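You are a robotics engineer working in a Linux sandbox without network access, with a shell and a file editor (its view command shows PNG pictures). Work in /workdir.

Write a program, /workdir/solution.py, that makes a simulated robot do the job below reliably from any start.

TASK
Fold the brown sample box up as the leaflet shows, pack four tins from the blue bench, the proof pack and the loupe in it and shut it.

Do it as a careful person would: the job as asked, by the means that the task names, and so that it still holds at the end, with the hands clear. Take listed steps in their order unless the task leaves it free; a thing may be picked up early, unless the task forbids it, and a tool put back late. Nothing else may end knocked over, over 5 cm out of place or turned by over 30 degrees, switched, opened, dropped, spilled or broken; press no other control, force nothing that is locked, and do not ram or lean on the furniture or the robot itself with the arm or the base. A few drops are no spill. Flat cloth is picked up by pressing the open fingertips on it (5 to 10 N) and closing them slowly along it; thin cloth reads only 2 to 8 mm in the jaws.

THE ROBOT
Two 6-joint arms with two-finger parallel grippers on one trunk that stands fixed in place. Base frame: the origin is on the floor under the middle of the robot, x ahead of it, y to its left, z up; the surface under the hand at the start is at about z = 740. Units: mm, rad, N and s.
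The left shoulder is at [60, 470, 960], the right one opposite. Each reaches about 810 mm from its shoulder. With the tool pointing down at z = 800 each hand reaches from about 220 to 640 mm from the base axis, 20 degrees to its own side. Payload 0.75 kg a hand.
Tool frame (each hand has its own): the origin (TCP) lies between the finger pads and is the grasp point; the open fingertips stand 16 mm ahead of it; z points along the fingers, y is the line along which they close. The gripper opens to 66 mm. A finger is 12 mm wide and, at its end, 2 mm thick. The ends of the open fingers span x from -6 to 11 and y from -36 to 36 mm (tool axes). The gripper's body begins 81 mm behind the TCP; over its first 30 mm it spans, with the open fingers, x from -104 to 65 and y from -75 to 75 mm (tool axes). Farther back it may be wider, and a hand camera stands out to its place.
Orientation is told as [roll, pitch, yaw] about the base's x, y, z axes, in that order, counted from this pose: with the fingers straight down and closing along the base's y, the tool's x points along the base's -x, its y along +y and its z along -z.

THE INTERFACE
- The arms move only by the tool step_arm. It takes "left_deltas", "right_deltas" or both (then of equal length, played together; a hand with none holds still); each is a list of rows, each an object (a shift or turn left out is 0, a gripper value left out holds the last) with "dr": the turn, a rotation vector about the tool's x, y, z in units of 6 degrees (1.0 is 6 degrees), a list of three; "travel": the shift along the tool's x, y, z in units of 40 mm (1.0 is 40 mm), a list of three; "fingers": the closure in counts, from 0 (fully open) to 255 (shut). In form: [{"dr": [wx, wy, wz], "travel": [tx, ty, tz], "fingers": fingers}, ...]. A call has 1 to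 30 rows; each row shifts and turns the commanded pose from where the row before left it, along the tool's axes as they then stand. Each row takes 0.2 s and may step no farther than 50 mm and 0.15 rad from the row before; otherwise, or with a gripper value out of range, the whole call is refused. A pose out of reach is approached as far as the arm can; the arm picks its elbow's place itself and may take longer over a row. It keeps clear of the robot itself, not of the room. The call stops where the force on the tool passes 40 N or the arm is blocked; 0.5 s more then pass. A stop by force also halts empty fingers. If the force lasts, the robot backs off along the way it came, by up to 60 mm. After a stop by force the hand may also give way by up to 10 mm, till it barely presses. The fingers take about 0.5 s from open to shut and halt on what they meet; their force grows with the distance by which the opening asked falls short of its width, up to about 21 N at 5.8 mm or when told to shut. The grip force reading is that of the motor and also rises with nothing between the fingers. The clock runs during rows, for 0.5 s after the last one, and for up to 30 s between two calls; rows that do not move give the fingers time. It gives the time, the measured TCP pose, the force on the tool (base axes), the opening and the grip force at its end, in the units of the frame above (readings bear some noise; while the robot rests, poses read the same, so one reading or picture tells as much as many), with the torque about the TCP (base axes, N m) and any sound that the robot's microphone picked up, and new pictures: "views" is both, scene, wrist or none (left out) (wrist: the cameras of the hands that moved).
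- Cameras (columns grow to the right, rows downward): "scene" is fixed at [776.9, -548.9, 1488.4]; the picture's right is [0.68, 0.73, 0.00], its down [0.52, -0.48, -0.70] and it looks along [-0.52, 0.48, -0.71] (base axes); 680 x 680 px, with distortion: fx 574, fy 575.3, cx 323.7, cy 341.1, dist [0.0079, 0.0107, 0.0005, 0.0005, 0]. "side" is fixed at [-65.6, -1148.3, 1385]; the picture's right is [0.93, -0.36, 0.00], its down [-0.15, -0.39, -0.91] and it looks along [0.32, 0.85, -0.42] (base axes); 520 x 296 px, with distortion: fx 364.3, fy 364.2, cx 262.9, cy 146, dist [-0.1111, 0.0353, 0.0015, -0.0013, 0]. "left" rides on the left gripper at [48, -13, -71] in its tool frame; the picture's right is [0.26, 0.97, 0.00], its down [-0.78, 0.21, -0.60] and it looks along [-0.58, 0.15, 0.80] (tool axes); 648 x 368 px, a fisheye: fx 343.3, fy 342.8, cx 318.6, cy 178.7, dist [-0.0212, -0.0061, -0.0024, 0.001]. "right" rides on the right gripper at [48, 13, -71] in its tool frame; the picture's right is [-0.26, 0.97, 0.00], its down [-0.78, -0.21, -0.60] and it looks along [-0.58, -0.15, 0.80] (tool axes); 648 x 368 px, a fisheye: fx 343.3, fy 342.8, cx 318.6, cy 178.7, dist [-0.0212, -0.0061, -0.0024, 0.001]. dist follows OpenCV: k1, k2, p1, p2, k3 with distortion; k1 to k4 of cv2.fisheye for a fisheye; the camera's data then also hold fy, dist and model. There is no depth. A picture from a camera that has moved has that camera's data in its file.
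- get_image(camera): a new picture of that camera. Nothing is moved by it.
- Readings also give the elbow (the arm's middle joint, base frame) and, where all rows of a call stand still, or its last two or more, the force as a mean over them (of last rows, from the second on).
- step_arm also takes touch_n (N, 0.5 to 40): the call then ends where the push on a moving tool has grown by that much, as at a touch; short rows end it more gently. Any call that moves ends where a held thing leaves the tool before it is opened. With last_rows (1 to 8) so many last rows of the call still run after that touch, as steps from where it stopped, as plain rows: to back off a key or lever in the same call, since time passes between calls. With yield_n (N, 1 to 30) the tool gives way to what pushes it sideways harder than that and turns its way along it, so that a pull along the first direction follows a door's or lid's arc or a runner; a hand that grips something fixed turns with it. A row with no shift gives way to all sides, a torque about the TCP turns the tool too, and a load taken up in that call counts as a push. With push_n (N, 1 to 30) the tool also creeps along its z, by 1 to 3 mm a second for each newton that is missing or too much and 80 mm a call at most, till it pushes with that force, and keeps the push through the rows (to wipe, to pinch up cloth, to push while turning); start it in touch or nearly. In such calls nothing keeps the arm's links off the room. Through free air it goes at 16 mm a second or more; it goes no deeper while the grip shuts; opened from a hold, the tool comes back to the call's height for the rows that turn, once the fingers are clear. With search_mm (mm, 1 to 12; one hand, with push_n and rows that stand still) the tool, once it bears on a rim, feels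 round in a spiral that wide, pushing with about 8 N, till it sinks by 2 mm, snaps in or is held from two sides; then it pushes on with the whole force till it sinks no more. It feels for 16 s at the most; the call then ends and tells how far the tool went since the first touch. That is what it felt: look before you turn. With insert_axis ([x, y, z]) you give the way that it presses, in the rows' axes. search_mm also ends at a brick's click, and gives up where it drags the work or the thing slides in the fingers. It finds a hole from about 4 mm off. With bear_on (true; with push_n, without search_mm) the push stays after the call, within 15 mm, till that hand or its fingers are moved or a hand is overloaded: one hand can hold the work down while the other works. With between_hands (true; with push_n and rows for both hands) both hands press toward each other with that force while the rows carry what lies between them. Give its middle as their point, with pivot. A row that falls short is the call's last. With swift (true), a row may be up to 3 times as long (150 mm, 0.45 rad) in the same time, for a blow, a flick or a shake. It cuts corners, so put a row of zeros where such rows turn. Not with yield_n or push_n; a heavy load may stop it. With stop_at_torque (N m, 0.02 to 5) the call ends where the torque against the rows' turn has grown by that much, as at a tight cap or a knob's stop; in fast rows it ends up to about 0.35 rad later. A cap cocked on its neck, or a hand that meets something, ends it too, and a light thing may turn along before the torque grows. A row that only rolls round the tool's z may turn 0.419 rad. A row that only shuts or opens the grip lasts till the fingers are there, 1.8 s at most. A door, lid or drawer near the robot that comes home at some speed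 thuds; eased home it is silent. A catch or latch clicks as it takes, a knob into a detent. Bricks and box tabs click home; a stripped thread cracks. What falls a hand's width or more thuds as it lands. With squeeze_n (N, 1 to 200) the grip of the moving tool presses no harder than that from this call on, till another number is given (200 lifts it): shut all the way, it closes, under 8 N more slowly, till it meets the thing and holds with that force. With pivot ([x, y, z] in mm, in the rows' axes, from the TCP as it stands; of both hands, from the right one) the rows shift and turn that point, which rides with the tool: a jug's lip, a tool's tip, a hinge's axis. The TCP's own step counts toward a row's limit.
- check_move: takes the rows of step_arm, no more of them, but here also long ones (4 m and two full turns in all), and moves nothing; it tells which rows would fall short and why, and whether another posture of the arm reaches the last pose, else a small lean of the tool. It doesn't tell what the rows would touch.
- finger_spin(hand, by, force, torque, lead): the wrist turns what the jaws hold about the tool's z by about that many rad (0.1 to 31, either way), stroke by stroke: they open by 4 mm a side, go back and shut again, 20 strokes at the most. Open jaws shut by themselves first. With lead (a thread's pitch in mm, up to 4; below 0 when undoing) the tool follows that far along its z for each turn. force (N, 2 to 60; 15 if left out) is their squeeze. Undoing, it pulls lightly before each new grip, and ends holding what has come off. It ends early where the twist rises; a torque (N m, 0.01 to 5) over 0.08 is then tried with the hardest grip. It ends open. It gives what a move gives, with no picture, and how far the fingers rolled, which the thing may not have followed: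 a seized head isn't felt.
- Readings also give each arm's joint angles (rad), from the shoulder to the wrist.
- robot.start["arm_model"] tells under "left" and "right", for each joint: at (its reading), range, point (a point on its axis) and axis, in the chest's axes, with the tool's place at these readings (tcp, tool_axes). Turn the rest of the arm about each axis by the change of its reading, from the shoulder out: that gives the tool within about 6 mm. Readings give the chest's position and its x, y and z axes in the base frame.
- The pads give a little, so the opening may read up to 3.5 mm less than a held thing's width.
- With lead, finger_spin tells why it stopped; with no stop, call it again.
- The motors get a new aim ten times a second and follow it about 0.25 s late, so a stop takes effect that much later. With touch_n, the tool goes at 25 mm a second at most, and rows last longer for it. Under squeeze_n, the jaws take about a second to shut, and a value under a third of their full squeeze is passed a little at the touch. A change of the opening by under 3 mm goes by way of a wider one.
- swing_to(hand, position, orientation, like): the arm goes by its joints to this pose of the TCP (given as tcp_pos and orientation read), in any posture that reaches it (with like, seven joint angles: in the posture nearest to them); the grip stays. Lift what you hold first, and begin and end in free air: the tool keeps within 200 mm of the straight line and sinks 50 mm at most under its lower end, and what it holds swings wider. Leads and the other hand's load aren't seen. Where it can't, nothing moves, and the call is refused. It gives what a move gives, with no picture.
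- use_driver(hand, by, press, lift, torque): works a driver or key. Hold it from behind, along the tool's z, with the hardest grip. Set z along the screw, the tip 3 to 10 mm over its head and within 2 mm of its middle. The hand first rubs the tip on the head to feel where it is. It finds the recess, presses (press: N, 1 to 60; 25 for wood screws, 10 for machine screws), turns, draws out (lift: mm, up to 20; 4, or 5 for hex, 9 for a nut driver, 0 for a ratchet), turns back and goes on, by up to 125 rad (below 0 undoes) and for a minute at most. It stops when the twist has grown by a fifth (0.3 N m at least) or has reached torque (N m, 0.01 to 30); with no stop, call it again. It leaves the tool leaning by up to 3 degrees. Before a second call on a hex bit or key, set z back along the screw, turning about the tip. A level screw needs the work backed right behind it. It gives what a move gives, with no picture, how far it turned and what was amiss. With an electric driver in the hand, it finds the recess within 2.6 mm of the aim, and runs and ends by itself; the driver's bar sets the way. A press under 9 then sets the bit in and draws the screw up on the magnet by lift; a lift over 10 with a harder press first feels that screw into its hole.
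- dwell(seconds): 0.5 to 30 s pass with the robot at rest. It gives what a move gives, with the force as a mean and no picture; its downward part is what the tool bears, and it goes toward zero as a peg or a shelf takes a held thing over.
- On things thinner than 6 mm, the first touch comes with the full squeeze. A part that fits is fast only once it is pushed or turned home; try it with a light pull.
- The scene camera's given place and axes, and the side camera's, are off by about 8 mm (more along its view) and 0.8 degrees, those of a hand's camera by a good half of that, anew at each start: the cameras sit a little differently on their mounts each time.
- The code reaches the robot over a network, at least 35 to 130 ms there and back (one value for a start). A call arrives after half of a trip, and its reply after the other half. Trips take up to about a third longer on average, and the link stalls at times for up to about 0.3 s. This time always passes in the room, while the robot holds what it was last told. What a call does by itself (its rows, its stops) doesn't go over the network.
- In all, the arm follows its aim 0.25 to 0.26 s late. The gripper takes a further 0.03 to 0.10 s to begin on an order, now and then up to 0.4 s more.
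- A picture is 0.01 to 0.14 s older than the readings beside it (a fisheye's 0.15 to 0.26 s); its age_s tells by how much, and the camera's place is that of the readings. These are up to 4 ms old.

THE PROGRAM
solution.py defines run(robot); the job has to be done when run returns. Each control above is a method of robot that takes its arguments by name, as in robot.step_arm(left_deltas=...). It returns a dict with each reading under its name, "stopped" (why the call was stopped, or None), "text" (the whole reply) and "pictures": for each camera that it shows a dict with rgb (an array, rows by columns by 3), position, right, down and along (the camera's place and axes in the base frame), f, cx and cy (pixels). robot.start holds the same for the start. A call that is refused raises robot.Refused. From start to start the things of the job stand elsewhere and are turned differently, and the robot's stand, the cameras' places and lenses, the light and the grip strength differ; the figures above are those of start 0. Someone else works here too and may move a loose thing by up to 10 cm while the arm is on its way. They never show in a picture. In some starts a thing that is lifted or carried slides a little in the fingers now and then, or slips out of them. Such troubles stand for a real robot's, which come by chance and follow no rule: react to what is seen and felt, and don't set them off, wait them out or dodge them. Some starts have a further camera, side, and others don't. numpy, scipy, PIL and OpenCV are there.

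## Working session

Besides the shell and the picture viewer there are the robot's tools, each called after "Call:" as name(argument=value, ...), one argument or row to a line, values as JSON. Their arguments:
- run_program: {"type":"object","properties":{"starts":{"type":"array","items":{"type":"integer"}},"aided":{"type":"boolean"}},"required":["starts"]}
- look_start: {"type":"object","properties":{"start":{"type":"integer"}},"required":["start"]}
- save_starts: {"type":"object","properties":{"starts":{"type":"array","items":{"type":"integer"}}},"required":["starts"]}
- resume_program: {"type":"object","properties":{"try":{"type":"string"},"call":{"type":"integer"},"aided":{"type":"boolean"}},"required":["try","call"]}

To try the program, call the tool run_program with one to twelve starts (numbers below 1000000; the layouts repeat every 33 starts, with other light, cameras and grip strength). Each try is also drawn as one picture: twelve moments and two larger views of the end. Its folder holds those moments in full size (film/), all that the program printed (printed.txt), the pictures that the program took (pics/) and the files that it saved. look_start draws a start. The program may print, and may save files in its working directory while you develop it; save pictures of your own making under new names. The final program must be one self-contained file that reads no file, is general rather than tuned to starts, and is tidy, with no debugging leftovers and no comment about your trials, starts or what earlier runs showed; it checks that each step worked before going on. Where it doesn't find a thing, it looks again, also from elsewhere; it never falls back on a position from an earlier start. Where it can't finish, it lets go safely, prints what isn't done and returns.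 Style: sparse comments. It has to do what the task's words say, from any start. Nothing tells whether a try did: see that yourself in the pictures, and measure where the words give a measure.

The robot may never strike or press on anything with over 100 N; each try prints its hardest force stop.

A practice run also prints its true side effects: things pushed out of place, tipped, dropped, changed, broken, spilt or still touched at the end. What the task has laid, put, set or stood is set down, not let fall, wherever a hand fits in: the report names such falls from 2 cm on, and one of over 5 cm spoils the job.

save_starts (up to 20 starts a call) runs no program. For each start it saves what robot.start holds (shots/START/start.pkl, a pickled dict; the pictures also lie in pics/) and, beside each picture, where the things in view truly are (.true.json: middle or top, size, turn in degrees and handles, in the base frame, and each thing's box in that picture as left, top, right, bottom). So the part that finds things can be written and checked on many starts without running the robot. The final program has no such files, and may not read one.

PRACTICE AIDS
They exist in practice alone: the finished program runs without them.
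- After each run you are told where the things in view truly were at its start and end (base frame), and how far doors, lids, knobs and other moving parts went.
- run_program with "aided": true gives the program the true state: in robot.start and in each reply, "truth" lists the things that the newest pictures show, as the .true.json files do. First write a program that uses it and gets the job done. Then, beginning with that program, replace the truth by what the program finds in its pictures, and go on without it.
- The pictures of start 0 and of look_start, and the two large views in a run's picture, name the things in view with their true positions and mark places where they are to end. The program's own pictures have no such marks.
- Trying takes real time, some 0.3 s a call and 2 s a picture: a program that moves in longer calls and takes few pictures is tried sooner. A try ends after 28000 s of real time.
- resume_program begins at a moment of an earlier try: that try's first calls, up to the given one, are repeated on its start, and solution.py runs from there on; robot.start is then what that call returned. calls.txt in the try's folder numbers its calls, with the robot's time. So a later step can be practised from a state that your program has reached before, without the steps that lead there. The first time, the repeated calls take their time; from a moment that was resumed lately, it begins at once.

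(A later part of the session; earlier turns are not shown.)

View /workdir/view/a.png

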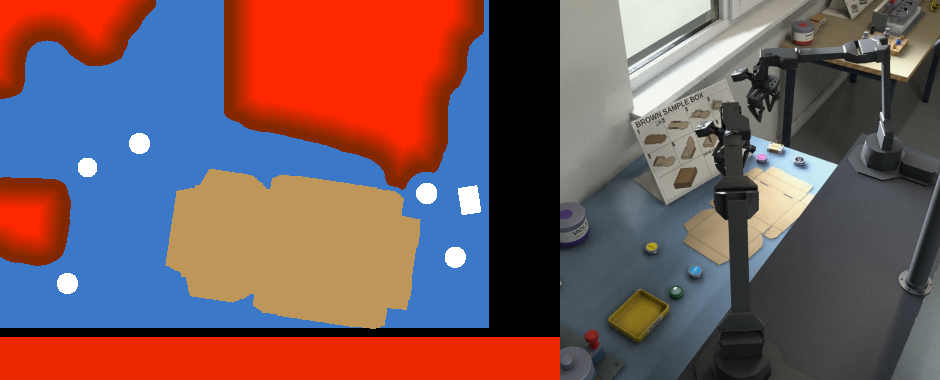

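```bash
cd /workdir && ls && wc -l src/*.py && cat src/job.py
```

```text
all.sh
dry.sh
ed.py
exp
kl.sh
lg.sh
mk.py
mk.sh
mock.py
mont.py
old
pics
runs
shots
solution.py
src
st.py
start0
util.py
v.py
view
  211 src/arms.py
  128 src/bench.py
   78 src/dev.py
  887 src/job.py
  111 src/kin.py
  391 src/sight.py
   80 src/things.py
 1886 total


# Camera stations: x, distance to the hand's own side, height, then heading, tilt and lean in degrees.
LOOKOUT = (360, 290, 235, -105, 10, 0)
PEEK = (290, 30, 190, 0, -15, 0)
OVER_BLANK = [(330, 200, 290, 0, -20, 0), (330, 60, 190, -10, -5, 10), (290, 70, 100, 10, 0, 0),
              (380, 40, 140, -20, -10, 25), (380, 110, 110, -45, -10, 0), (400, 100, 150, -90, -10, 0),
              (440, 140, 110, -130, 0, 0), (400, 220, 120, -90, 15, 0), (400, 260, 130, -60, -15, -15)]
OVER_THINGS = [(420, 330, 260, 0, -12, 0), (300, 380, 280, 0, -25, 0)]
ELSEWHERE = [(330, 200, 290, 0, -20, 0), (430, 220, 270, -10, -5, 0), (400, 470, 260, -25, -10, 0),
             (330, 380, 250, -90, -25, 0)]
WHOLE_BENCH = (190, 780, -580, 620)

WORK_X, WORK_Y = 368.0, (-10.0, 4.0)
WALL_TOP = np.array([0, -EAR, 48.2])
SLOTS = np.array([(u, v) for u in (-56, 0, 56) for v in (-25, 29)])
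SIDES = {-1: 'near', 1: 'far'}
OTHER = {'left': 'right', 'right': 'left'}
TRIES = 5


def station(hand, spot):
    x, y, z, heading, tilt, lean = spot
    s = -SIGN[hand]
    return np.array([x, s * y, BENCH + z]), pointing(rot(Z * np.radians(s * heading)) @ X, tilt, Y * s, lean)


def raised(degrees, flat=Y, up=Z):
    return flat * np.cos(np.radians(degrees)) + up * np.sin(np.radians(degrees))


def backed(pose, distance):
    return pose[0] - pose[1][:, 2] * distance, pose[1]


def lifted(pose, distance):
    return pose[0] + Z * distance, pose[1]


def on_ear(hand, s, tilt, degrees, place, height=0.0, lean=0.0):
    """The jaws across the ear next to that hand, on a side that is so many degrees up."""
    point = [s * SIDE, -98 * SIGN[hand], CARD / 2 + height] + 22.3 * raised(degrees - 3.6, s * X)
    return Box(place).pose(point, pointing(Y * SIGN[hand], tilt, s * X, lean - degrees), TIP + X * 6 * np.sign(tilt))


def on_lid(back, lid, along, u=0.0):
    return np.array([u, END, CARD / 2]) + WALL * raised(back) + along * raised(back + lid)


class Worker:
    """What is known of the bench, and the moves that all steps share. Points are given in the box's frame."""

    def __init__(self, robot):
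        self.rig = Rig(robot)
        self.arms = self.rig.arms
        self.cameras, self.box, self.bench, self.fixtures, self.work = {}, None, None, None, None
        self.things, self.packed, self.holds, self.turns = [], [], {}, list(HANDS)

    def at(self, point, R, tip=TIP):
        return self.box.pose(point, R, tip)

    def guide(self, hand, R, tip=TIP):
        def go(*points, push=None, **options):
            if push is not None:
                self.arms[hand].want = self.box.frame[1] @ (np.zeros(3) + push)
            self.rig.move(hand, *[self.at(point, R, tip) for point in points], **options)
        return go

    def jaw_pose(self, u, v, z, lean, opening, side=1):
        return self.at([u, v, z], pointing(X, 0, Y, lean), TIP + Y * side * opening / 2)

    def jaws(self, hand, keys, u=0.0, side=1, step=5.0, hold=0):
        """Lead the fingertip on one side through keys of (v, z, lean, opening)."""
        path, openings = [self.arms[hand].goal], [self.arms[hand].asked]
        for key in keys:
            leg = line(path[-1], self.jaw_pose(u, *key, side), step, 0.08)
            path += leg
            openings += list(np.linspace(openings[-1], key[3], len(leg) + 1)[1:])
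        self.rig.follow({hand: path[1:]}, openings[1:], hold)

    def clamp(self, hand, thinnest, thickest, what):
        self.rig.move(hand, opening=0, hold=3)
        if self.arms[hand].opening > thickest:
            self.rig.move(hand, hold=2)
        require(thinnest <= self.arms[hand].opening <= thickest, f'{what} is not in the jaws')

    def pin(self, hand, point, force=17, opening=OPEN, tilt=48, lean=0):
        if self.holds.get(hand) == (*point, opening):
            return
        self.let_go(hand)
        point, R, tip = np.array(point), pointing(Y * SIGN[hand], tilt, X, lean), TIP + X * 5.5
        self.rig.fly({hand: self.at([*point[:2], 80], R, tip)}, opening=opening)
        go = self.guide(hand, R, tip)
        go(point + Z * 8, step=12)
        self.rig.settle(hand)
        go(point, step=4)
        self.rig.press(**{hand: -Z * force})
        self.holds[hand] = (*point, opening)

    def grab(self, hand, point, R, thickness=CARD):
        """Clamp a standing wall from above."""
        if self.holds.get(hand) == (*point, 0):
            return
        self.let_go(hand)
        self.rig.fly({hand: self.at([*point[:2], 80], R)}, opening=38)
        self.rig.move(hand, self.at(point, R), step=12)
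        self.rig.settle(hand)
        self.clamp(hand, thickness / 3, thickness + 4, 'the wall')
        self.holds[hand] = (*point, 0)

    def grab_front(self):
        self.grab('right', (0, -EAR, 15), pointing(X), 3 * CARD)

    def grab_side(self, hand, tilt=12):
        self.grab(hand, (-SIDE - 2, -35 * SIGN[hand], 27), pointing(Y * SIGN[hand], tilt))

    def tip_box(self, hand, hinge, axis, degrees):
        """Turn the box that this hand holds about an axis on the bench."""
        (p, R), centre = self.arms[hand].goal, self.box.point(hinge)
        turns = [rot(self.box.frame[1] @ axis * angle) for angle in np.radians(np.linspace(0, degrees, 6)[1:])]
        self.rig.move(hand, *[(centre + turn @ (p - centre), turn @ R) for turn in turns], step=10, hold=2)

    def stand_by(self, hand):
        self.let_go(hand)
        self.rig.fly({hand: station(hand, LOOKOUT)})

    def let_go(self, *hands):
        for hand in set(hands) & set(self.holds):
            self.rig.press(**{hand: 0})
            if self.holds.pop(hand)[-1] == 0:
                self.rig.move(hand, opening=38, hold=2)
            pose = self.arms[hand].goal
            self.rig.move(hand, lifted(pose, BENCH + 100 - pose[0][2]))

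    def retreat(self):
        """Draw both hands out of whatever they are in, the way the fingers point."""
        self.holds = {}
        for hand, arm in self.arms.items():
            arm.rest()
        for hand, arm in self.arms.items():
            self.rig.move(hand, opening=min(OPEN, arm.opening + 14), hold=2, squeeze_n=200)
            if arm.goal[0][2] < BENCH + 200:
                home = unit((shoulder(hand) - arm.goal[0]) * [1, 1, 0])
                p, R = backed(arm.goal, 60)
                up = max(0, BENCH + 200 - p[2])
                self.rig.move(hand, (p + home * 5, R), (p + home * (5 + up / 5) + Z * up, R), step=15)
            self.rig.fly({hand: station(hand, LOOKOUT)}, opening=OPEN)
            self.rig.anchor(hand)

    def view(self, name):
        return View(self.cameras[name], self.rig.reply['pictures'][name], self.arms.get(name))

    def look(self, hands, spot, scene=True):
        self.let_go(*hands)
        self.rig.fly({hand: station(hand, spot) for hand in hands}, opening=OPEN, hold=2,
                     views='both' if scene else 'wrist')
        return [self.view(name) for name in [*hands] + ['scene'] * scene]

    def locate(self, hands=HANDS, creases=None, spot=LOOKOUT):
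        """Find the box anew, with the angles of the creases named as (likely, lowest, highest)."""
        box, views, before = self.box, self.look(hands, spot), self.box.place.value.copy()
        fits = []
        for anywhere in (False, True):
            box.lay(before)
            for name, angles in (creases or {}).items():
                box.expect(name, angles[0], 6)
            if anywhere:
                search(box, views, before[2] + np.radians(np.arange(-45, 46, 3)))
                search(box, views, box.place.value[2] + np.radians(np.arange(-6, 7, 3)))
            match(box, views, (20, 12))
            for name, angles in [*(creases or {}).items()] * (1 + anywhere):
                seek(box, views, name, *angles)
            match(box, views, (12, 6, 3))
            fits.append((misfit(box, views) + 0.02 * anywhere, box.place, copy.deepcopy(box.folds)))
            if fits[0][0] < 0.04:
                break
        error, box.place, box.folds = min(fits, key=lambda fit: fit[0])
        if error > 0.3:
            box.lay(before)
            require(spot != ELSEWHERE[0], 'the box is not in sight')
            return self.locate(HANDS, creases, ELSEWHERE[0])
        return views

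    def survey(self):
        """Find the flat blank, learn from it how cameras and arms are off, and map the bench."""
        self.cameras = {'scene': Camera()}
        for hand, arm in self.arms.items():
            self.cameras[hand], arm.joints.value = Camera(arm.joints), np.zeros(6)
            arm.rest()
        views = self.look(HANDS, OVER_THINGS[1])
        first = views[-1]
        for hand in HANDS:
            for spot in OVER_BLANK + OVER_THINGS[:1]:
                views += self.look([hand], spot, scene=False)
        views += self.look(HANDS, LOOKOUT)
        earlier, self.box = self.box, calibrate(views)
        for arm in self.arms.values():
            arm.rest()
        confirmed = earlier and self.lies_at(earlier.place.value, 0.4)
        require(confirmed or not has_moved(first, views[-1], self.box), 'the blank was moved meanwhile')
        require(misfit(self.box, views) < (0.2 if confirmed else 0.06), 'the flat blank is not in sight')
        self.bench = Bench(overlay(views, MAP)[1])
        if not self.find_loose(views):
            self.scan()
        self.bench.find_fixtures(self.box, self.things)
        self.fixtures = Room(self.bench, None, [])
        middle = self.box.point([0, 70, 0])[1] - 70
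        self.work = np.array([WORK_X, np.clip(middle, *WORK_Y), 0.0])

    def missing(self, things):
        have = [thing.kind for thing in things]
        return [kind for kind, count in WANTED.items() for _ in range(count - have.count(kind))]

    def inside(self, points):
        centre, turn = self.box.frame
        return (np.abs((points[..., :2] - centre[:2]) @ turn[:2, :2]) < [SIDE - 8, END - 8]).all(-1)

    def take_stock(self, loose, packed):
        """Of all that seems to lie on the bench and in the box, keep the likeliest, as many as there are."""
        kept = []
        for thing in sorted(loose + packed, key=lambda thing: -thing.score):
            if thing.kind in self.missing(kept):
                kept.append(thing)
        self.things, self.packed = ([thing for thing in kept if thing in group] for group in (loose, packed))
        return not self.missing([thing for thing in kept if thing.score > 0.6])

    def find_loose(self, views):
        return self.take_stock([thing for thing in find_things(views, WHOLE_BENCH)
                                if self.bench.inland[cells(thing.xy)] > 0 and not self.inside(thing.xy)], self.packed)

    def scan(self):
        views = []
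        for spots in (OVER_THINGS + ELSEWHERE[:1], ELSEWHERE[1:]):
            for spot in spots:
                views += self.look(HANDS, spot, scene=spot == spots[1])
            if self.find_loose(views):
                break


class Carrier(Worker):
    def room(self, without):
        return Room(self.bench, self.box, [thing for thing in self.things + self.packed if thing is not without])

    def hand_for(self, thing):
        return 'left' if thing.xy[1] > 0 else 'right'

    def grips(self, thing, room):
        """Tool axes that could take the thing up, the best first."""
        hand, options = self.hand_for(thing), []
        radial = np.arctan2(*(thing.xy - shoulder(hand)[:2])[::-1])
        headings = radial + np.radians(np.arange(-100, 101, 10))
        for heading in (thing.yaw, thing.yaw + np.pi) if thing.kind == 'proof pack' else headings:
            for tilt in (0, 12, 24, 34, -12, -24):
                R = pointing(rot(Z * heading) @ X, tilt)
                if all(reachable(hand, holding(thing.xy, lift, R)) for lift in (0, 60)):
                    gap = room.around(np.r_[thing.xy, BENCH] + bulk(R, OPEN))
                    options.append((min(gap, 16) - 0.12 * abs(tilt) - abs(wrap(heading - radial / 2)), R))
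        require(options, f'the {thing.kind} is out of reach')
        return [R for _, R in sorted(options, key=lambda option: -option[0])]

    def aloft(self, hand, pose):
        p, R = backed(pose, 170)
        home = unit((shoulder(hand) - p) * [1, 1, 0])
        return next(((p + home * d, R) for d in range(0, 90, 15) if reachable(hand, (p + home * d, R))), (p, R))

    def pick(self, thing, R):
        hand = self.hand_for(thing)
        self.rig.fly({hand: self.aloft(hand, holding(thing.xy, 0, R))}, opening=OPEN)
        self.rig.move(hand, backed(holding(thing.xy, 0, R), 65), hold=2, views='wrist')
        (x, y), view = thing.xy, self.view(hand)
        found = [other for other in find_things([view], (x - 70, x + 70, y - 70, y + 70))
                 if other.kind == thing.kind and np.linalg.norm(other.xy - thing.xy) < 12]
        if found:
            R = rot(Z * wrap(2 * (found[0].yaw - thing.yaw)) / 2) @ R
            thing.xy, thing.yaw = found[0].xy, found[0].yaw
        else:
            edges = overlay([view], grid(x - 18, x + 18, y - 18, y + 18, 1.5, BENCH + THING_HEIGHT))[1]
            require(np.abs(edges).mean() > 0.15, f'the {thing.kind} is gone from its place')
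        pose = holding(thing.xy, 0, R)
        self.rig.move(hand, backed(pose, 26))
        self.rig.settle(hand)
        self.rig.move(hand, pose, step=9)
        require(self.arms[hand].pose[0][2] < pose[0][2] + 7, f'a finger came down on the {thing.kind}')
        self.clamp(hand, WIDTH[thing.kind] - 5, WIDTH[thing.kind] + 2, f'the {thing.kind}')
        return R

    def bring(self, thing, R, route, end):
        """Carry the thing along a route and set it down at a pose, or back where it was if that fails."""
        hand = self.hand_for(thing)
        arm, width = self.arms[hand], WIDTH[thing.kind]

        def set_down(pose):
            self.rig.move(hand, lifted(pose, 12), step=12, carrying=True)
            self.rig.settle(hand)
            self.rig.move(hand, pose, step=5, hold=1, carrying=True)
            require(arm.opening > width - 8, f'the {thing.kind} slipped out')
            require(arm.pose[0][2] < pose[0][2] + 9, f'the {thing.kind} came down on something')
            self.rig.move(hand, opening=width + 7, hold=3)
            self.rig.move(hand, lifted(pose, 24), lifted(pose, 55), step=12)
            self.rig.move(hand, self.aloft(hand, pose))

        poses = [holding(xy, lift, R) for xy, lift in [(thing.xy, route[0][1])] + route[1:]]
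        try:
            self.rig.move(hand, poses[0], step=12, carrying=True)
            self.rig.move(hand, *poses[1:], lifted(end, poses[-1][0][2] - end[0][2]), carrying=True)
            set_down(end)
        except Trouble:
            self.rig.wait(0.5)
            if arm.asked == 0 and arm.opening > width - 8:
< truncated lines 341-621 >
...* Y
        self.jaws('right', [(-84.4, 85.6, -10, OPEN)], side=-1, step=6, hold=1)
        self.jaws('right', [(-85, 60, -5, 40), (-85, 42, 0, 10)], side=-1, hold=1)

        def under_crease(degrees, lean, opening=10):
            _, v, z = [0, -END, CARD / 2] + 40 * raised(degrees, -Y) + CARD / 2 * raised(degrees + 90, -Y)
            return v, z, lean, opening

        self.arms['right'].want = -2 * (Y + Z)
        self.jaws('right', [under_crease(70, 10), under_crease(45, 20), under_crease(15, 30)])
        self.rig.wait(5)
        self.arms['right'].want = np.zeros(3)
        self.jaws('right', [under_crease(17, 28, 14), under_crease(45, 10, 14)])
        self.jaws('right', [(-95, 70, 5, 30), (-95, 105, 0, 30)], step=10)
        self.locate(['right'], self.front_creases(35, 49, 0))
        require(self.box['front'] > 15 and self.box['top'] > 25, 'it does not stand')

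    def roll_inner_wall(self):
        """One finger turns the inner wall over and down; the other then meets the front wall from outside."""
        def behind(front, off=0):
            _, v, z = [0, -END - off, CARD / 2] + 45.4 * raised(front, -Y) + 37 * raised(front + fold + 14 - off, -Y)
            return v, z, -15, OPEN

        arm, first, fold = self.arms['right'], self.box['front'], self.box['top'] + self.box['inner']
        self.pin('left', (0, 68, CARD), opening=40)
        self.rig.heard = ''
        self.rig.fly({'right': lifted(self.jaw_pose(0, *behind(first, 14)), 45)}, opening=OPEN)
        self.jaws('right', [behind(first, 14)], step=12)
        self.jaws('right', [*map(behind, np.linspace(first, max(first, 125 - fold), 5)),
                            (-53, 60, -15, OPEN), (-48, 53, -15, OPEN), (-46, 46, -15, OPEN)])
        keys = [(-44, 41, -11, 54), (-43, 36, -8, 43), (-47, 26, -4, 38), (-53, 16, 0, 31), (-55, 9, 0, 27)]
        for push in (4, 7, 10):
            arm.want = -push * Z
            self.jaws('right', keys, step=3, hold=2)
            arm.want, self.arms['left'].want, keys = -2 * Z, -10 * Z, keys[-1:]
            self.jaws('right', [(-72, 9, 0, 11)], step=2.5)
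            self.rig.move('right', opening=0, hold=3)
            if arm.opening < 11:
                break
        require(2 * CARD < arm.opening < 11, 'it does not close on the ears')
        self.rig.move('right', opening=16, hold=2)
        self.rig.press(right=0)
        for name in ('front', 'top', 'inner', 'near side', 'far side', 'near front ear', 'far front ear'):
            self.box.expect(name, 90, 2)

    def seat_tabs(self, u):
        """Press on the top of the double wall."""
        arm, top, go = self.arms['right'], WALL_TOP + [u, 1, 1], self.guide('right', pointing(Y))
        self.rig.fly({'right': self.at(top + Z * 25, pointing(Y))}, opening=0)
        go(top + Z * 7, step=8)
        self.rig.settle('right')
        go(top, step=4)
        for force in (6, 12, 20):
            go(push=-force * Z, hold=4)
            require(arm.pose[0][2] > arm.goal[0][2] - 6, 'the wall does not stand')
        self.rig.press(right=0)
        go(top + Z * 45)

    def drag_tabs(self, force):
        """Pinched and pushed down, the inner wall takes its tabs off the slots' edges."""
        go = self.guide('right', pointing(X))
        go([0, -EAR, 36], [0, -EAR, 26], step=8, hold=1)
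        go(opening=0, hold=5, squeeze_n=14)
        go(push=-force * Z, hold=13)
        self.rig.press(right=0)
        go(opening=38, hold=2, squeeze_n=200)
        go([0, -EAR, 85], step=15)

    def lock_front(self):
        self.haul()
        self.let_go('right')
        if self.box['front'] <= 80:
            self.roll_inner_wall()
            self.drag_tabs(24)
            self.seat_tabs(0)
        for force, u in ((24, 0), (27, -50), (27, 50)):
            if self.rig.heard.count('click') < 2:
                self.rig.fly({'right': self.at([0, -EAR, 80], pointing(X))}, opening=50)
                self.drag_tabs(force)
                self.seat_tabs(u)
        self.locate(['right'], self.front_creases(90, 90, 90))
        require('click' in self.rig.heard and self.box['front'] > 80, 'its tabs are not in their slots')

    def raise_back(self):
        """Tip the box towards its front, which lifts the lid's edge off the bench, and get a finger under it."""
        if self.box['back'] > 30:
            return
        self.haul()
        self.let_go('left')
        self.rig.fly({'left': self.jaw_pose(0, 335, 110, 45, OPEN)}, opening=OPEN)
        self.grab_front()
        self.rig.press(right=-3 * Z)

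        def swing(*keys, radius=205, step=12):
            self.jaws('left', [(*on_lid(angle, 0, radius - WALL)[1:], lean, min(OPEN, 36 + lean))
                               for angle, lean in keys], step=step)

        self.jaws('left', [(335, 30, 45, OPEN)], step=20)
        self.tip_box('right', -83 * Y, X, 15)
        self.jaws('left', [(295, 20, 45, OPEN)], step=8)
        self.tip_box('right', -83 * Y, X, -15)
        self.rig.press(right=-15 * Z)
        swing((15, 45), (30, 45), (45, 40), (60, 30), (80, 15), (100, 5))
        self.rig.wait(8)
        swing((75, 15), (55, 35), (42, 35), step=25)
        swing((44, 35), radius=270, step=25)
        self.box.expect('lid', 0, 3)
        self.box.expect('flap', 0, 5)
        self.locate(['left'], {'back': (43, 0, 96)})
        require(self.box['back'] > 30, 'it does not stand')

    def crease(self, name, pose, top, enough, away):
        """Take a panel of the raised lid in the left jaws, bend it well past square and let it spring back."""
        first, rest = max(self.box[name], 0), 0.57 * top
        self.rig.fly({'left': backed(pose(first), away)}, opening=OPEN)
        self.rig.move('left', pose(first), step=15)
        self.clamp('left', 1, 5, 'it')
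        self.rig.move('left', *map(pose, np.linspace(first, top, 10)[1:]), hold=1)
        self.rig.wait(6)
        held = self.arms['left'].opening >= 1
        self.rig.move('left', *map(pose, np.linspace(top, rest, 5)[1:]))
        self.rig.move('left', opening=35, hold=2)
        self.rig.move('left', backed(pose(rest), away))
        self.locate(['left'], {'back': (self.box['back'], 0, 96), name: (rest if held else 0, 0, 96)})
        require(self.box[name] > enough, 'it does not stay in')

    def fold_wing(self, s):
        name, back, lid = SIDES[s] + ' wing', self.box['back'], self.box['lid']

        def pose(degrees):
            wing = partial(raised, flat=s * X, up=raised(back + lid + 90))
            fingers = -raised(np.interp(degrees, [50, 135], [0, 28]), raised(back + lid), wing(degrees))
            return self.at(on_lid(back, lid, 104, s * WING) + 21 * wing(degrees), axes_of(fingers, -wing(degrees + 90)))

        if self.box[name] <= 55:
            self.grab_front()
            self.rig.press(right=-15 * Z)
            self.crease(name, pose, 138, 55, 110)

    def fold_flap(self):
        start = self.box['back'] + 0.77 * self.box['lid']

        def pose(degrees):
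            back = np.interp(degrees, [0, 130], [start, 15])
            point = on_lid(back, 0, LID) + 8 * raised(back + degrees)
            return self.at(point, pointing(X, 0, Y, 90 - back - degrees))

        if self.box['flap'] <= 58:
            self.pin('right', WALL_TOP + X * 10, 12)
            self.crease('flap', pose, 130, 58, 70)
        self.locate(['right'])
        self.haul()

    def corner(self, slope, lean, u, along, swing, dip, finger, lift=0.0, opening=OPEN):
        """One fingertip on the lid; the other lies 'swing' degrees round from its front and 'dip' degrees under it."""
        normal = raised(slope - 90)
        other = raised(-dip, raised(swing, raised(slope), X), normal)
        R = axes_of(other * (raised(lean) @ other) - raised(lean), -other * finger)
        point = on_lid(90, slope - 90, along, u) + (CARD / 2 + lift + 6 * abs(R[:, 0] @ normal)) * normal
        return self.at(point, R, TIP + Y * finger * opening / 2)

    def far_wing(self, slope, inset, along=95, swing=90, dip=20, lift=0):
        return self.corner(slope, np.interp(slope, [131, 153], [41, 50]), 31.5 - inset, along, swing, dip, 1, lift)

    def near_wing(self, slope, inset, lift=2):
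        return self.corner(slope, np.interp(slope, [131, 152], [85, 100]), inset - 31.5, 105, -90, 20, -1, lift)

    def tuck_wings(self, slope):
        """Swing the lid over, and lower it with both wings pressed in; the left hand stays on it."""
        def behind(slope, along=125):
            back = min(slope, 90)
            return *(on_lid(back, slope - back, along) - CARD / 2 * raised(slope + 90))[1:], 45, OPEN

        rig, left, right, far_wing, near_wing = self.rig, *self.arms.values(), self.far_wing, self.near_wing
        if slope < 95:
            self.haul()
            self.pin('right', WALL_TOP + X * 10, 12)
            rig.fly({'left': self.jaw_pose(-10, 300, 200, 20, OPEN)})
            self.jaws('left', [behind(max(slope - 5, 5), 190)], u=-10, step=25)
            self.jaws('left', [behind(max(slope - 5, 5)), behind(slope + 15)], u=-10, step=14)
            self.jaws('left', [behind(angle) for angle in np.linspace(slope + 30, 131, 6)], u=38, step=12)
            rig.move('left', far_wing(131, -7, 125, 0, -8), far_wing(131, -7, 120, 45, -8),
                     far_wing(131, -12, 110, 90, -8), far_wing(131, -12))
            self.holds.pop('right')
            rig.press(right=0)
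            rig.move('right', self.at([0, -120, 75], pointing(Y, 40)), self.at([-70, -120, 190], pointing(Y, 10)))
        else:
            rig.fly({'left': far_wing(131, -12, lift=70), 'right': self.at([-70, -120, 190], pointing(Y, 10))})
            rig.move('left', far_wing(131, -12), step=10)
        rig.move('right', near_wing(131, -12, 50))
        rig.move('right', near_wing(131, -12), step=10)
        left.want, right.want = -3 * X, 3 * X
        rig.together((far_wing(131, 4), near_wing(131, 4)), hold=1)
        rig.together(*[(far_wing(angle, 4), near_wing(angle, 4)) for angle in (138, 146, 153)])
        require(left.pose[0][2] < left.goal[0][2] + 9, 'a wing is caught on a side wall')
        left.want, right.want = np.zeros(3), np.zeros(3)
        rig.together((far_wing(153, -10), near_wing(153, -10)))
        rig.move('right', near_wing(153, -10, 60))

    def shut(self):
        def flap(slope, inset, lift=0, dip=22, opening=54):
            return self.corner(slope, slope - 80, -30, 104.5 - inset, 0, dip, -1, lift, opening)

        rig, left, right = self.rig, *self.arms.values()
        self.locate(HANDS, {'back': (self.box['back'], 0, 96), 'lid': (self.box['lid'], 0, 96)})
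        wings_out = self.box['back'] + self.box['lid'] < 137
        if wings_out:
            self.tuck_wings(self.box['back'] + 0.75 * self.box['lid'])
            self.locate(['right'], {'back': (90, 80, 96), 'lid': (62, 48, 72)})
        rig.fly({'right': flap(151, -22, 60)}, opening=54)
        rig.move('right', flap(151, -22, 20), step=10)
        rig.settle('right')
        rig.move('right', flap(155, -22), step=6)
        go = self.guide('left', pointing(Y, -40), TIP + X * 6)
        if wings_out:
            rig.move('left', self.far_wing(153, -10, lift=25), step=8)
            rig.move('left', backed(left.goal, 40))
            go([40, 90, 110], [0, 115, 70])
        else:
            rig.fly({'left': self.at([0, 120, 90], pointing(Y, -40))})
        go([-30, 100, 27], step=12)
        rig.settle('left')
        go([-30, 84, 27], step=4)

        left.want, right.want = -1.5 * Y, 1.5 * Y
        rig.move('right', flap(158, -18), flap(159, 5), step=5, hold=1)
        right.want = 1.5 * Y - 3 * Z
        rig.move('right', flap(166, 5), flap(171, 5), flap(173, 5, 0, 19), step=4, hold=1)
        require(right.pose[0][2] < right.goal[0][2] + 7, 'the flap is caught on the front wall')
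        right.want = -3 * Z
        rig.move('right', flap(175, 3, 0, 10, OPEN), flap(178, 3, 0, 0, OPEN), step=4, opening=OPEN)
        left.want = np.zeros(3)
        rig.move('right', flap(180, 3, 0, -10, OPEN), step=5)
        require(right.pose[0][2] < right.goal[0][2] + 10, 'the lid does not go down')
        rig.press(right=-8 * Z)
        rig.wait(10)
        rig.press(right=0)
        rig.together((self.at([0, 130, 80], pointing(Y, -40)), lifted(right.goal, 90)), step=20)
        rig.wait(3)
        for name in ('far wing', 'near wing', 'flap', 'far back ear', 'near back ear'):
            self.box.expect(name, 90, 1)
        self.locate(HANDS, {'lid': (90, 0, 96), 'back': (86, 72, 96)})
        require(self.box['back'] + self.box['lid'] > 175, 'the lid springs up again')

    def steps(self):
        yield 'find the blank and the things', self.survey, ()
        yield 'make room round the blank', self.make_room, None
        for s, side in SIDES.items():
            yield f'raise the {side} side', partial(self.raise_side, s), [side + ' side']
        for (sv, end), (su, side) in itertools.product(((1, 'back'), (-1, 'front')), SIDES.items()):
            yield f'fold the {side} {end} ear in', partial(self.fold_ear, su, sv), [f'{side} {end} ear']
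        yield 'raise the front wall', self.raise_front, ['front', 'top']
        yield 'roll the inner wall over', self.lock_front, ['front', 'top', 'inner']
        yield 'raise the back wall', self.raise_back, ['back']
        for s in (1, -1):
            yield f'fold the {SIDES[s]} wing in', partial(self.fold_wing, s), ['back', SIDES[s] + ' wing']
        yield 'fold the flap in', self.fold_flap, ['back', 'flap']
        total = sum(WANTED.values())
        for count in range(1, total + 1):
            yield f'pack thing {count} of {total}', partial(self.pack, count), None
        yield 'shut the lid', self.shut, ['back', 'lid']

    def look_again(self, creases):
        """After a mishap: the box with the creases that were being worked, or else the loose things."""
        self.retreat()
        if self.bench:
            self.locate(HANDS, {name: (self.box[name], 0, 96) for name in creases or ()})
        if creases is None:
            if self.box['front'] > 80:
                self.turns.reverse()
                self.packed = self.look_inside(self.turns[0])
            self.scan()

    def insist(self, what, step, creases):
        for attempt in range(TRIES):
            try:
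                if attempt:
                    self.look_again(creases)
                step()
                return True
            except Trouble as trouble:
                print(f'Could not {what}: {trouble}')
        return False


def run(robot):
    folder = Folder(robot)
    steps = list(folder.steps())
    while steps and folder.insist(*steps[0]):
        steps.pop(0)
    if steps:
        try:
            folder.retreat()
        except Trouble as trouble:
            print(f'Could not draw the hands back: {trouble}')
        print('Not done: ' + '; '.join(step[0] for step in steps))
    else:
        print('The box is folded, packed and shut.')
```

```bash
cd /workdir && sed -n 338,625p src/job.py
```

```text
        liking = (-0.2 * np.linalg.norm(spots[:, None, :2] - SLOTS, axis=-1).min(1)
                  - 3 * (spots[:, 1] * SIGN[hand] > 0) + (np.abs(spots[:, 0]) < 20))
        spots = self.box.point(spots)
        square = self.box.place.value[2] - np.arctan2(R[1, 1], R[0, 1])
        for turn in wrap(square + np.radians(np.arange(0, 360, 90 if thing.kind == 'proof pack' else 15))):
            turned = rot(Z * turn) @ R
            gaps = room.around(spots[:, None] + Z * CARD + bulk(turned, WIDTH[thing.kind] + 7, thing))
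            scores = np.minimum(gaps, 8) - 6 * (gaps < 1) + liking - 0.6 * abs(turn)
            options += [(scores[i], holding(spots[i, :2], CARD - 0.8, turned)) for i in np.argsort(-scores)[:12]]
        for _, pose in sorted(options, key=lambda option: -option[0]):
            way = line(holding(over, OVER_WALL, R), lifted(pose, OVER_WALL))
            if all(reachable(hand, each) for each in way):
                return pose
        raise Trouble(f'there is no room in the box for the {thing.kind}')

    def look_inside(self, hand):
        views = self.locate([hand], {'back': (self.box['back'], 0, 100)}, PEEK)
        x, y = self.box.place.value[:2]
        found = find_things(views, (x - 130, x + 130, y - 120, y + 120), floor=CARD)
        return [thing for thing in found if self.inside(thing.xy) and thing.score > 0.5]

    def pack(self, count):
        if len(self.packed) >= count:
            return
        require(self.things, 'not found: ' + ', '.join(self.missing(self.packed)))
        thing = min(self.things, key=lambda thing: (thing.kind != 'proof pack', self.hand_for(thing) == 'left',
                                                    np.linalg.norm(thing.xy - self.work[:2])))
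        hand, room = self.hand_for(thing), self.room(thing)
        self.stand_by(OTHER[hand])
        ends = np.linalg.norm(NODES - self.box.point([0, -20 * SIGN[hand], 0]), axis=-1) < 22
        for R in self.grips(thing, room):
            route = reachable(hand, holding(NODES[ends].mean(0)[:2], OVER_WALL, R)) and room.route(
                hand, thing, R, ends, OVER_WALL * self.inside(NODES))
            if route:
                break
        require(route, f'there is no way to the box for the {thing.kind}')
        planned = self.berth(thing, R, room, route[-1][0])
        self.bring(thing, self.pick(thing, R), route, planned)
        self.things.remove(thing)
        self.take_stock(self.things, self.look_inside(hand))
        require(len(self.packed) >= count, f'the {thing.kind} is not seen in the box')


class Folder(Carrier):
    def within_reach(self, hand, poses, gap=8):
        return all(reachable(hand, (p, R)) and self.fixtures.around(p + hand_points(50) @ R.T) > gap for p, R in poses)

    def near_place(self):
        """The near side needs bench under it and room from the robot's stand, a far ear room from the leaflet."""
        for turn in (0, 7, 14):
            place = np.array([max(405 - 1.6 * turn, self.bench.edge + 130), self.work[1], np.radians(turn)])
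            if any(self.within_reach(hand, [on_ear(hand, 1, 18, 0, place)], 14) for hand in HANDS):
                break
        return place

    def lies_at(self, place, slack=1):
        return (np.abs(self.box.place.value - place) / slack < [8, 12, 0.06]).all()

    def make_room(self):
        near, zone = self.near_place(), np.zeros(MAP.shape[:2], bool)
        for place in [*np.linspace(self.box.place.value, near, 8), *np.linspace(near, self.work, 4)[1:]]:
            zone |= card_height(Box(place)) > 0
        for place, patch in ((near, (-160, -140, -115, -15)), (self.work, (140, 160, -115, -15)),
                             (self.work, (-22, 22, -220, -175)), (self.work, (-15, 15, 310, 335))):
            zone[cells(Box(place).point(grid(*patch, 2, 0)))] = True
        self.clear(distance_to(zone) < 12)

    def ear_hold(self, goal):
        """A hand, its poses on an ear, as much of the way to a goal as they allow, and whether it can swing up there."""
        start = self.box.place.value
        ends = map(np.array, itertools.product(*np.c_[goal, (start + goal) / 2, start, self.work]))
        holds = [(s > 0 and 0 < tilt < 20 and goal[2] * SIGN[hand] <= 0, hand, s, tilt)
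                 for s in (1, -1) for tilt in (13, 18, 26, 35, -10) for hand in self.turns]
        for end in sorted(ends, key=lambda end: np.abs(end - goal) @ [1, 2, 100]):
            way = np.linspace(start, end, 7)
            for swings, hand, s, tilt in sorted(holds, key=lambda hold: not hold[0]):
                pose = partial(on_ear, hand, s, tilt, self.box[SIDES[s] + ' side'])
                borne = self.bench.inland[cells(self.box.point([s * SIDE, -98 * SIGN[hand], 0]))] > 8
                if borne and self.within_reach(hand, [pose(start, 60), *map(pose, way)]):
                    return hand, pose, way, swings and np.allclose(end, goal)
        raise Trouble('no ear of the blank is within reach')

    def hold_down(self, hand):
        """Pin the blank as near its middle as this hand reaches."""
        for v, tilt in ((20, 48), (45, 48), (70, 48), (70, 28), (105, 48), (105, 15), (155, 48), (155, 28), (155, 5)):
            point = 0, -v * SIGN[hand], CARD
            pose = self.at(point, pointing(Y * SIGN[hand], tilt))
            if reachable(hand, pose) and reachable(hand, lifted(pose, 77)):
                break
        self.pin(hand, point, tilt=tilt)

    def pinch_ear(self, hand, pose):
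        """Close across the ear's width, pressing, so that the inner fingertip sinks into the slit beside it."""
        arm = self.arms[hand]
        self.hold_down(OTHER[hand])
        self.rig.fly({hand: pose(60, 2)}, opening=54)
        for lean in (2, 3, 1, 2.5):
            self.rig.move(hand, pose(10, lean), step=12, opening=54, hold=1)
            self.rig.settle(hand)
            arm.want = -3 * Z
            self.rig.move(hand, pose(2, lean), step=4, hold=1)
            self.rig.move(hand, opening=0, hold=10, squeeze_n=7.5)
            arm.want = -5 * Z
            self.rig.move(hand, pose(1, 0), step=1, hold=2)
            self.rig.move(hand, hold=3, squeeze_n=200)
            self.rig.press(**{hand: 0})
            if 33 < arm.opening < 41:
                return
            self.rig.move(hand, pose(20, lean), step=4, opening=arm.opening + 4)
        self.turns.reverse()
        raise Trouble('the ear is not in the jaws')

    def slide(self, goal):
        """Draw the flat blank towards a goal by an ear; once there, and held by a far ear, bend its near side."""
        hand, pose, way, swings = self.ear_hold(goal)
        self.let_go(hand)
        self.pinch_ear(hand, partial(pose, way[0]))
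        self.stand_by(OTHER[hand])
        self.rig.move(hand, *[pose(place, 5, -3) for place in way], step=8, hold=1)
        self.box.lay(way[-1])
        bent = self.box['near side']
        if swings and bent <= 14 and self.arms[hand].opening > 33:
            self.bend_side(-1, hand)
            bent = 24
        self.rig.move(hand, pose(way[-1], 1), step=2)
        # The fingertip may be wedged in the slit, and would take the blank along.
        self.hold_down(OTHER[hand])
        self.rig.move(hand, opening=48, hold=2)
        self.rig.move(hand, pose(way[-1], 60), step=10)
        self.locate(HANDS, {'near side': (bent, 0, 48), 'far side': (self.box['far side'], 0, 24)})

    def bend_side(self, s, hand):
        """Hold a side flat on the bench while this hand swings the rest of the box up about their crease."""
        hinge = [s * SIDE, 0, CARD / 2], s * Y
        self.pin(OTHER[hand], (s * 114, 55 * SIGN[hand], CARD), opening=10, tilt=25, lean=10 * s)
        self.tip_box(hand, *hinge, 50)
        self.rig.wait(2)
        self.tip_box(hand, *hinge, -25)
        self.let_go(OTHER[hand])
        self.tip_box(hand, *hinge, -25)

    def haul(self):
        """Bring the box within both hands' reach by its near side."""
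        if not self.lies_at(self.work):
            self.stand_by('left')
            self.grab_side('right')
            (p, R), (centre, turn) = self.arms['right'].goal, self.box.frame
            way = np.linspace(self.box.place.value, self.work, 5)
            self.rig.move('right', *[Box(place).pose((p - centre) @ turn, turn.T @ R, 0 * TIP) for place in way],
                          step=8, hold=2)
            self.box.lay(self.work)
            self.locate()

    def raise_side(self, s):
        name, out = SIDES[s] + ' side', s * X
        if self.box[name] >= 76:
            return
        if s > 0:
            self.haul()
            if self.box[name] <= 14:
                self.let_go('left')
                self.grab_side('right', 32)
                self.bend_side(s, 'right')
                self.locate(HANDS, {name: (24, 0, 48)})
                self.haul()
        else:
            for _ in range(4):
                if self.box[name] <= 14 or not self.lies_at(self.near_place(), 2):
                    self.slide(self.near_place())
        require(self.box[name] > 14, 'it lies flat again')
        crease, R = np.array([s * SIDE, -36, CARD / 2]), pointing(Y, 25, out, 10)

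        def below(degrees):
            edge = crease + 43.3 * raised(degrees - 2, out)
            return edge + R[:, 2] * min(10.4, (4.5 - edge[2]) / R[2, 2])

        def arc(degrees):
            return crease + 35.3 * raised(degrees, out)

        self.pin('left', (0, 55, CARD), 18)
        first, tip = self.box[name], TIP + X * 6 - s * Y * OPEN / 2
        self.rig.fly({'right': self.at(below(first) + out * 9 + Z * 60, R, tip)}, opening=OPEN)
        go = self.guide('right', R, tip)
        go(below(first) + out * 9, step=10)
        self.rig.settle('right')
        go(below(first), step=4, push=-2 * out, hold=1)
        go(*map(below, np.linspace(first, 76, 7)), step=4, push=1.5 * Z - 4 * out)
        go(arc(85), arc(100), step=6, push=-3.5 * out)
        go(arc(120), arc(143), step=6, push=-2.5 * (out + Z), hold=1)
        go(push=-4 * out - 8.5 * Z, hold=4)
        self.rig.wait(12)
        go(arc(110), arc(80), arc(70) + Z * 45, step=10, push=0)
        self.locate(['right'], {name: (85, 0, 100), SIDES[s] + ' front ear': (-4, -40, 8),
                                SIDES[s] + ' back ear': (-4, -40, 8)})
        require(self.box[name] >= 76, 'it does not stand')

    def fold_ear(self, su, sv):
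        name = SIDES[su] + (' back ear' if sv > 0 else ' front ear')
        hand, top, seconds, enough = ('left', 155, 8, 65) if sv > 0 else ('right', 110, 0, 38)
        self.haul()
        self.let_go(hand)
        if sv > 0:
            self.pin('right', (0, -72, CARD))
        else:
            self.pin('left', (0, 68, CARD), opening=40)

        def pose(degrees, up=0):
            ear = raised(degrees, sv * Y, -su * X)
            tilt = np.interp(degrees, [90, 150], [15 * (su > 0), -8]) * (sv > 0)
            R = axes_of(-raised(tilt, Z, ear), np.cross(ear, Z) * su)
            return self.at([su * SIDE, sv * EAR, 27 + up] + ear * 42, R)

        first, rest = max(self.box[name], min(self.box[name] + 22, 14)), 0.56 * top
        self.rig.fly({hand: pose(first, 50)}, opening=OPEN)
        self.rig.move(hand, pose(first), step=15)
        self.clamp(hand, 1, 5, 'the ear')
        self.rig.move(hand, *map(pose, np.linspace(first, top, 10)[1:]), hold=1)
        self.rig.wait(seconds)
        held = self.arms[hand].opening >= 1
        self.rig.move(hand, *map(pose, np.linspace(top, rest, 5)[1:]))
        self.rig.move(hand, opening=25, hold=1)
        self.rig.move(hand, pose(rest, 50))
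        self.locate([hand], {name: (rest if held else 0, -40, 96)})
        require(self.box[name] >= enough, 'it does not stay in')

    def front_creases(self, front, top, inner):
        return {'front': (front, 0, 96), 'top': (top, 0, 96), 'inner': (inner, 0, 96)}

    def raise_front(self):
        """Stand the front wall up, and break the crease at its top between the fingers."""
        def below(degrees, off=0, up=0):
            lean = np.interp(degrees, [10, 74], [45, 10])
            _, v, z = [0, -END - off, CARD / 2 + up] + 92.3 * raised(degrees, -Y) + 18 * raised(lean - 90)
            return v, z, -lean, OPEN

        if self.box['top'] > 38:
            return
        self.haul()
        self.let_go('right')
        first = max(self.box['front'] - 14, 10)
        if self.box['front'] < 14:
            self.grab_side('left')
            self.tip_box('left', SIDE * X, Y, 14)
        self.rig.fly({'right': self.jaw_pose(0, *below(first, 32, 60), -1)}, opening=OPEN)
        self.jaws('right', [below(first, 32, 8)], side=-1, step=12)
        self.rig.settle('right')
        self.jaws('right', [below(first, 0, 1)], side=-1)
        if self.box['front'] < 14:
            self.tip_box('left', SIDE * X, Y, -14)
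        self.pin('left', (0, 68, CARD), opening=40)
        self.arms['right'].want = 2 * Y + Z
        self.jaws('right', map(below, np.linspace(first, 74, 7)[1:]), side=-1, step=6)
        self.arms['right'].want = 1.5 * Y
        self.jaws('right', [(-84.4, 85.6, -10, OPEN)], side=-1, step=6, hold=1)
        self.jaws('right', [(-85, 60, -5, 40), (-85, 42, 0, 10)], side=-1, hold=1)

        def under_crease(degrees, lean, opening=10):
            _, v, z = [0, -END, CARD / 2] + 40 * raised(degrees, -Y) + CARD / 2 * raised(degrees + 90, -Y)
            return v, z, lean, opening

        self.arms['right'].want = -2 * (Y + Z)
        self.jaws('right', [under_crease(70, 10), under_crease(45, 20), under_crease(15, 30)])
        self.rig.wait(5)
        self.arms['right'].want = np.zeros(3)
        self.jaws('right', [under_crease(17, 28, 14), under_crease(45, 10, 14)])
        self.jaws('right', [(-95, 70, 5, 30), (-95, 105, 0, 30)], step=10)
        self.locate(['right'], self.front_creases(35, 49, 0))
        require(self.box['front'] > 15 and self.box['top'] > 25, 'it does not stand')

    def roll_inner_wall(self):
        """One finger turns the inner wall over and down; the other then meets the front wall from outside."""
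        def behind(front, off=0):
            _, v, z = [0, -END - off, CARD / 2] + 45.4 * raised(front, -Y) + 37 * raised(front + fold + 14 - off, -Y)
            return v, z, -15, OPEN

        arm, first, fold = self.arms['right'], self.box['front'], self.box['top'] + self.box['inner']
        self.pin('left', (0, 68, CARD), opening=40)
        self.rig.heard = ''
        self.rig.fly({'right': lifted(self.jaw_pose(0, *behind(first, 14)), 45)}, opening=OPEN)
        self.jaws('right', [behind(first, 14)], step=12)
        self.jaws('right', [*map(behind, np.linspace(first, max(first, 125 - fold), 5)),
                            (-53, 60, -15, OPEN), (-48, 53, -15, OPEN), (-46, 46, -15, OPEN)])
        keys = [(-44, 41, -11, 54), (-43, 36, -8, 43), (-47, 26, -4, 38), (-53, 16, 0, 31), (-55, 9, 0, 27)]
        for push in (4, 7, 10):
            arm.want = -push * Z
            self.jaws('right', keys, step=3, hold=2)
            arm.want, self.arms['left'].want, keys = -2 * Z, -10 * Z, keys[-1:]
            self.jaws('right', [(-72, 9, 0, 11)], step=2.5)
```

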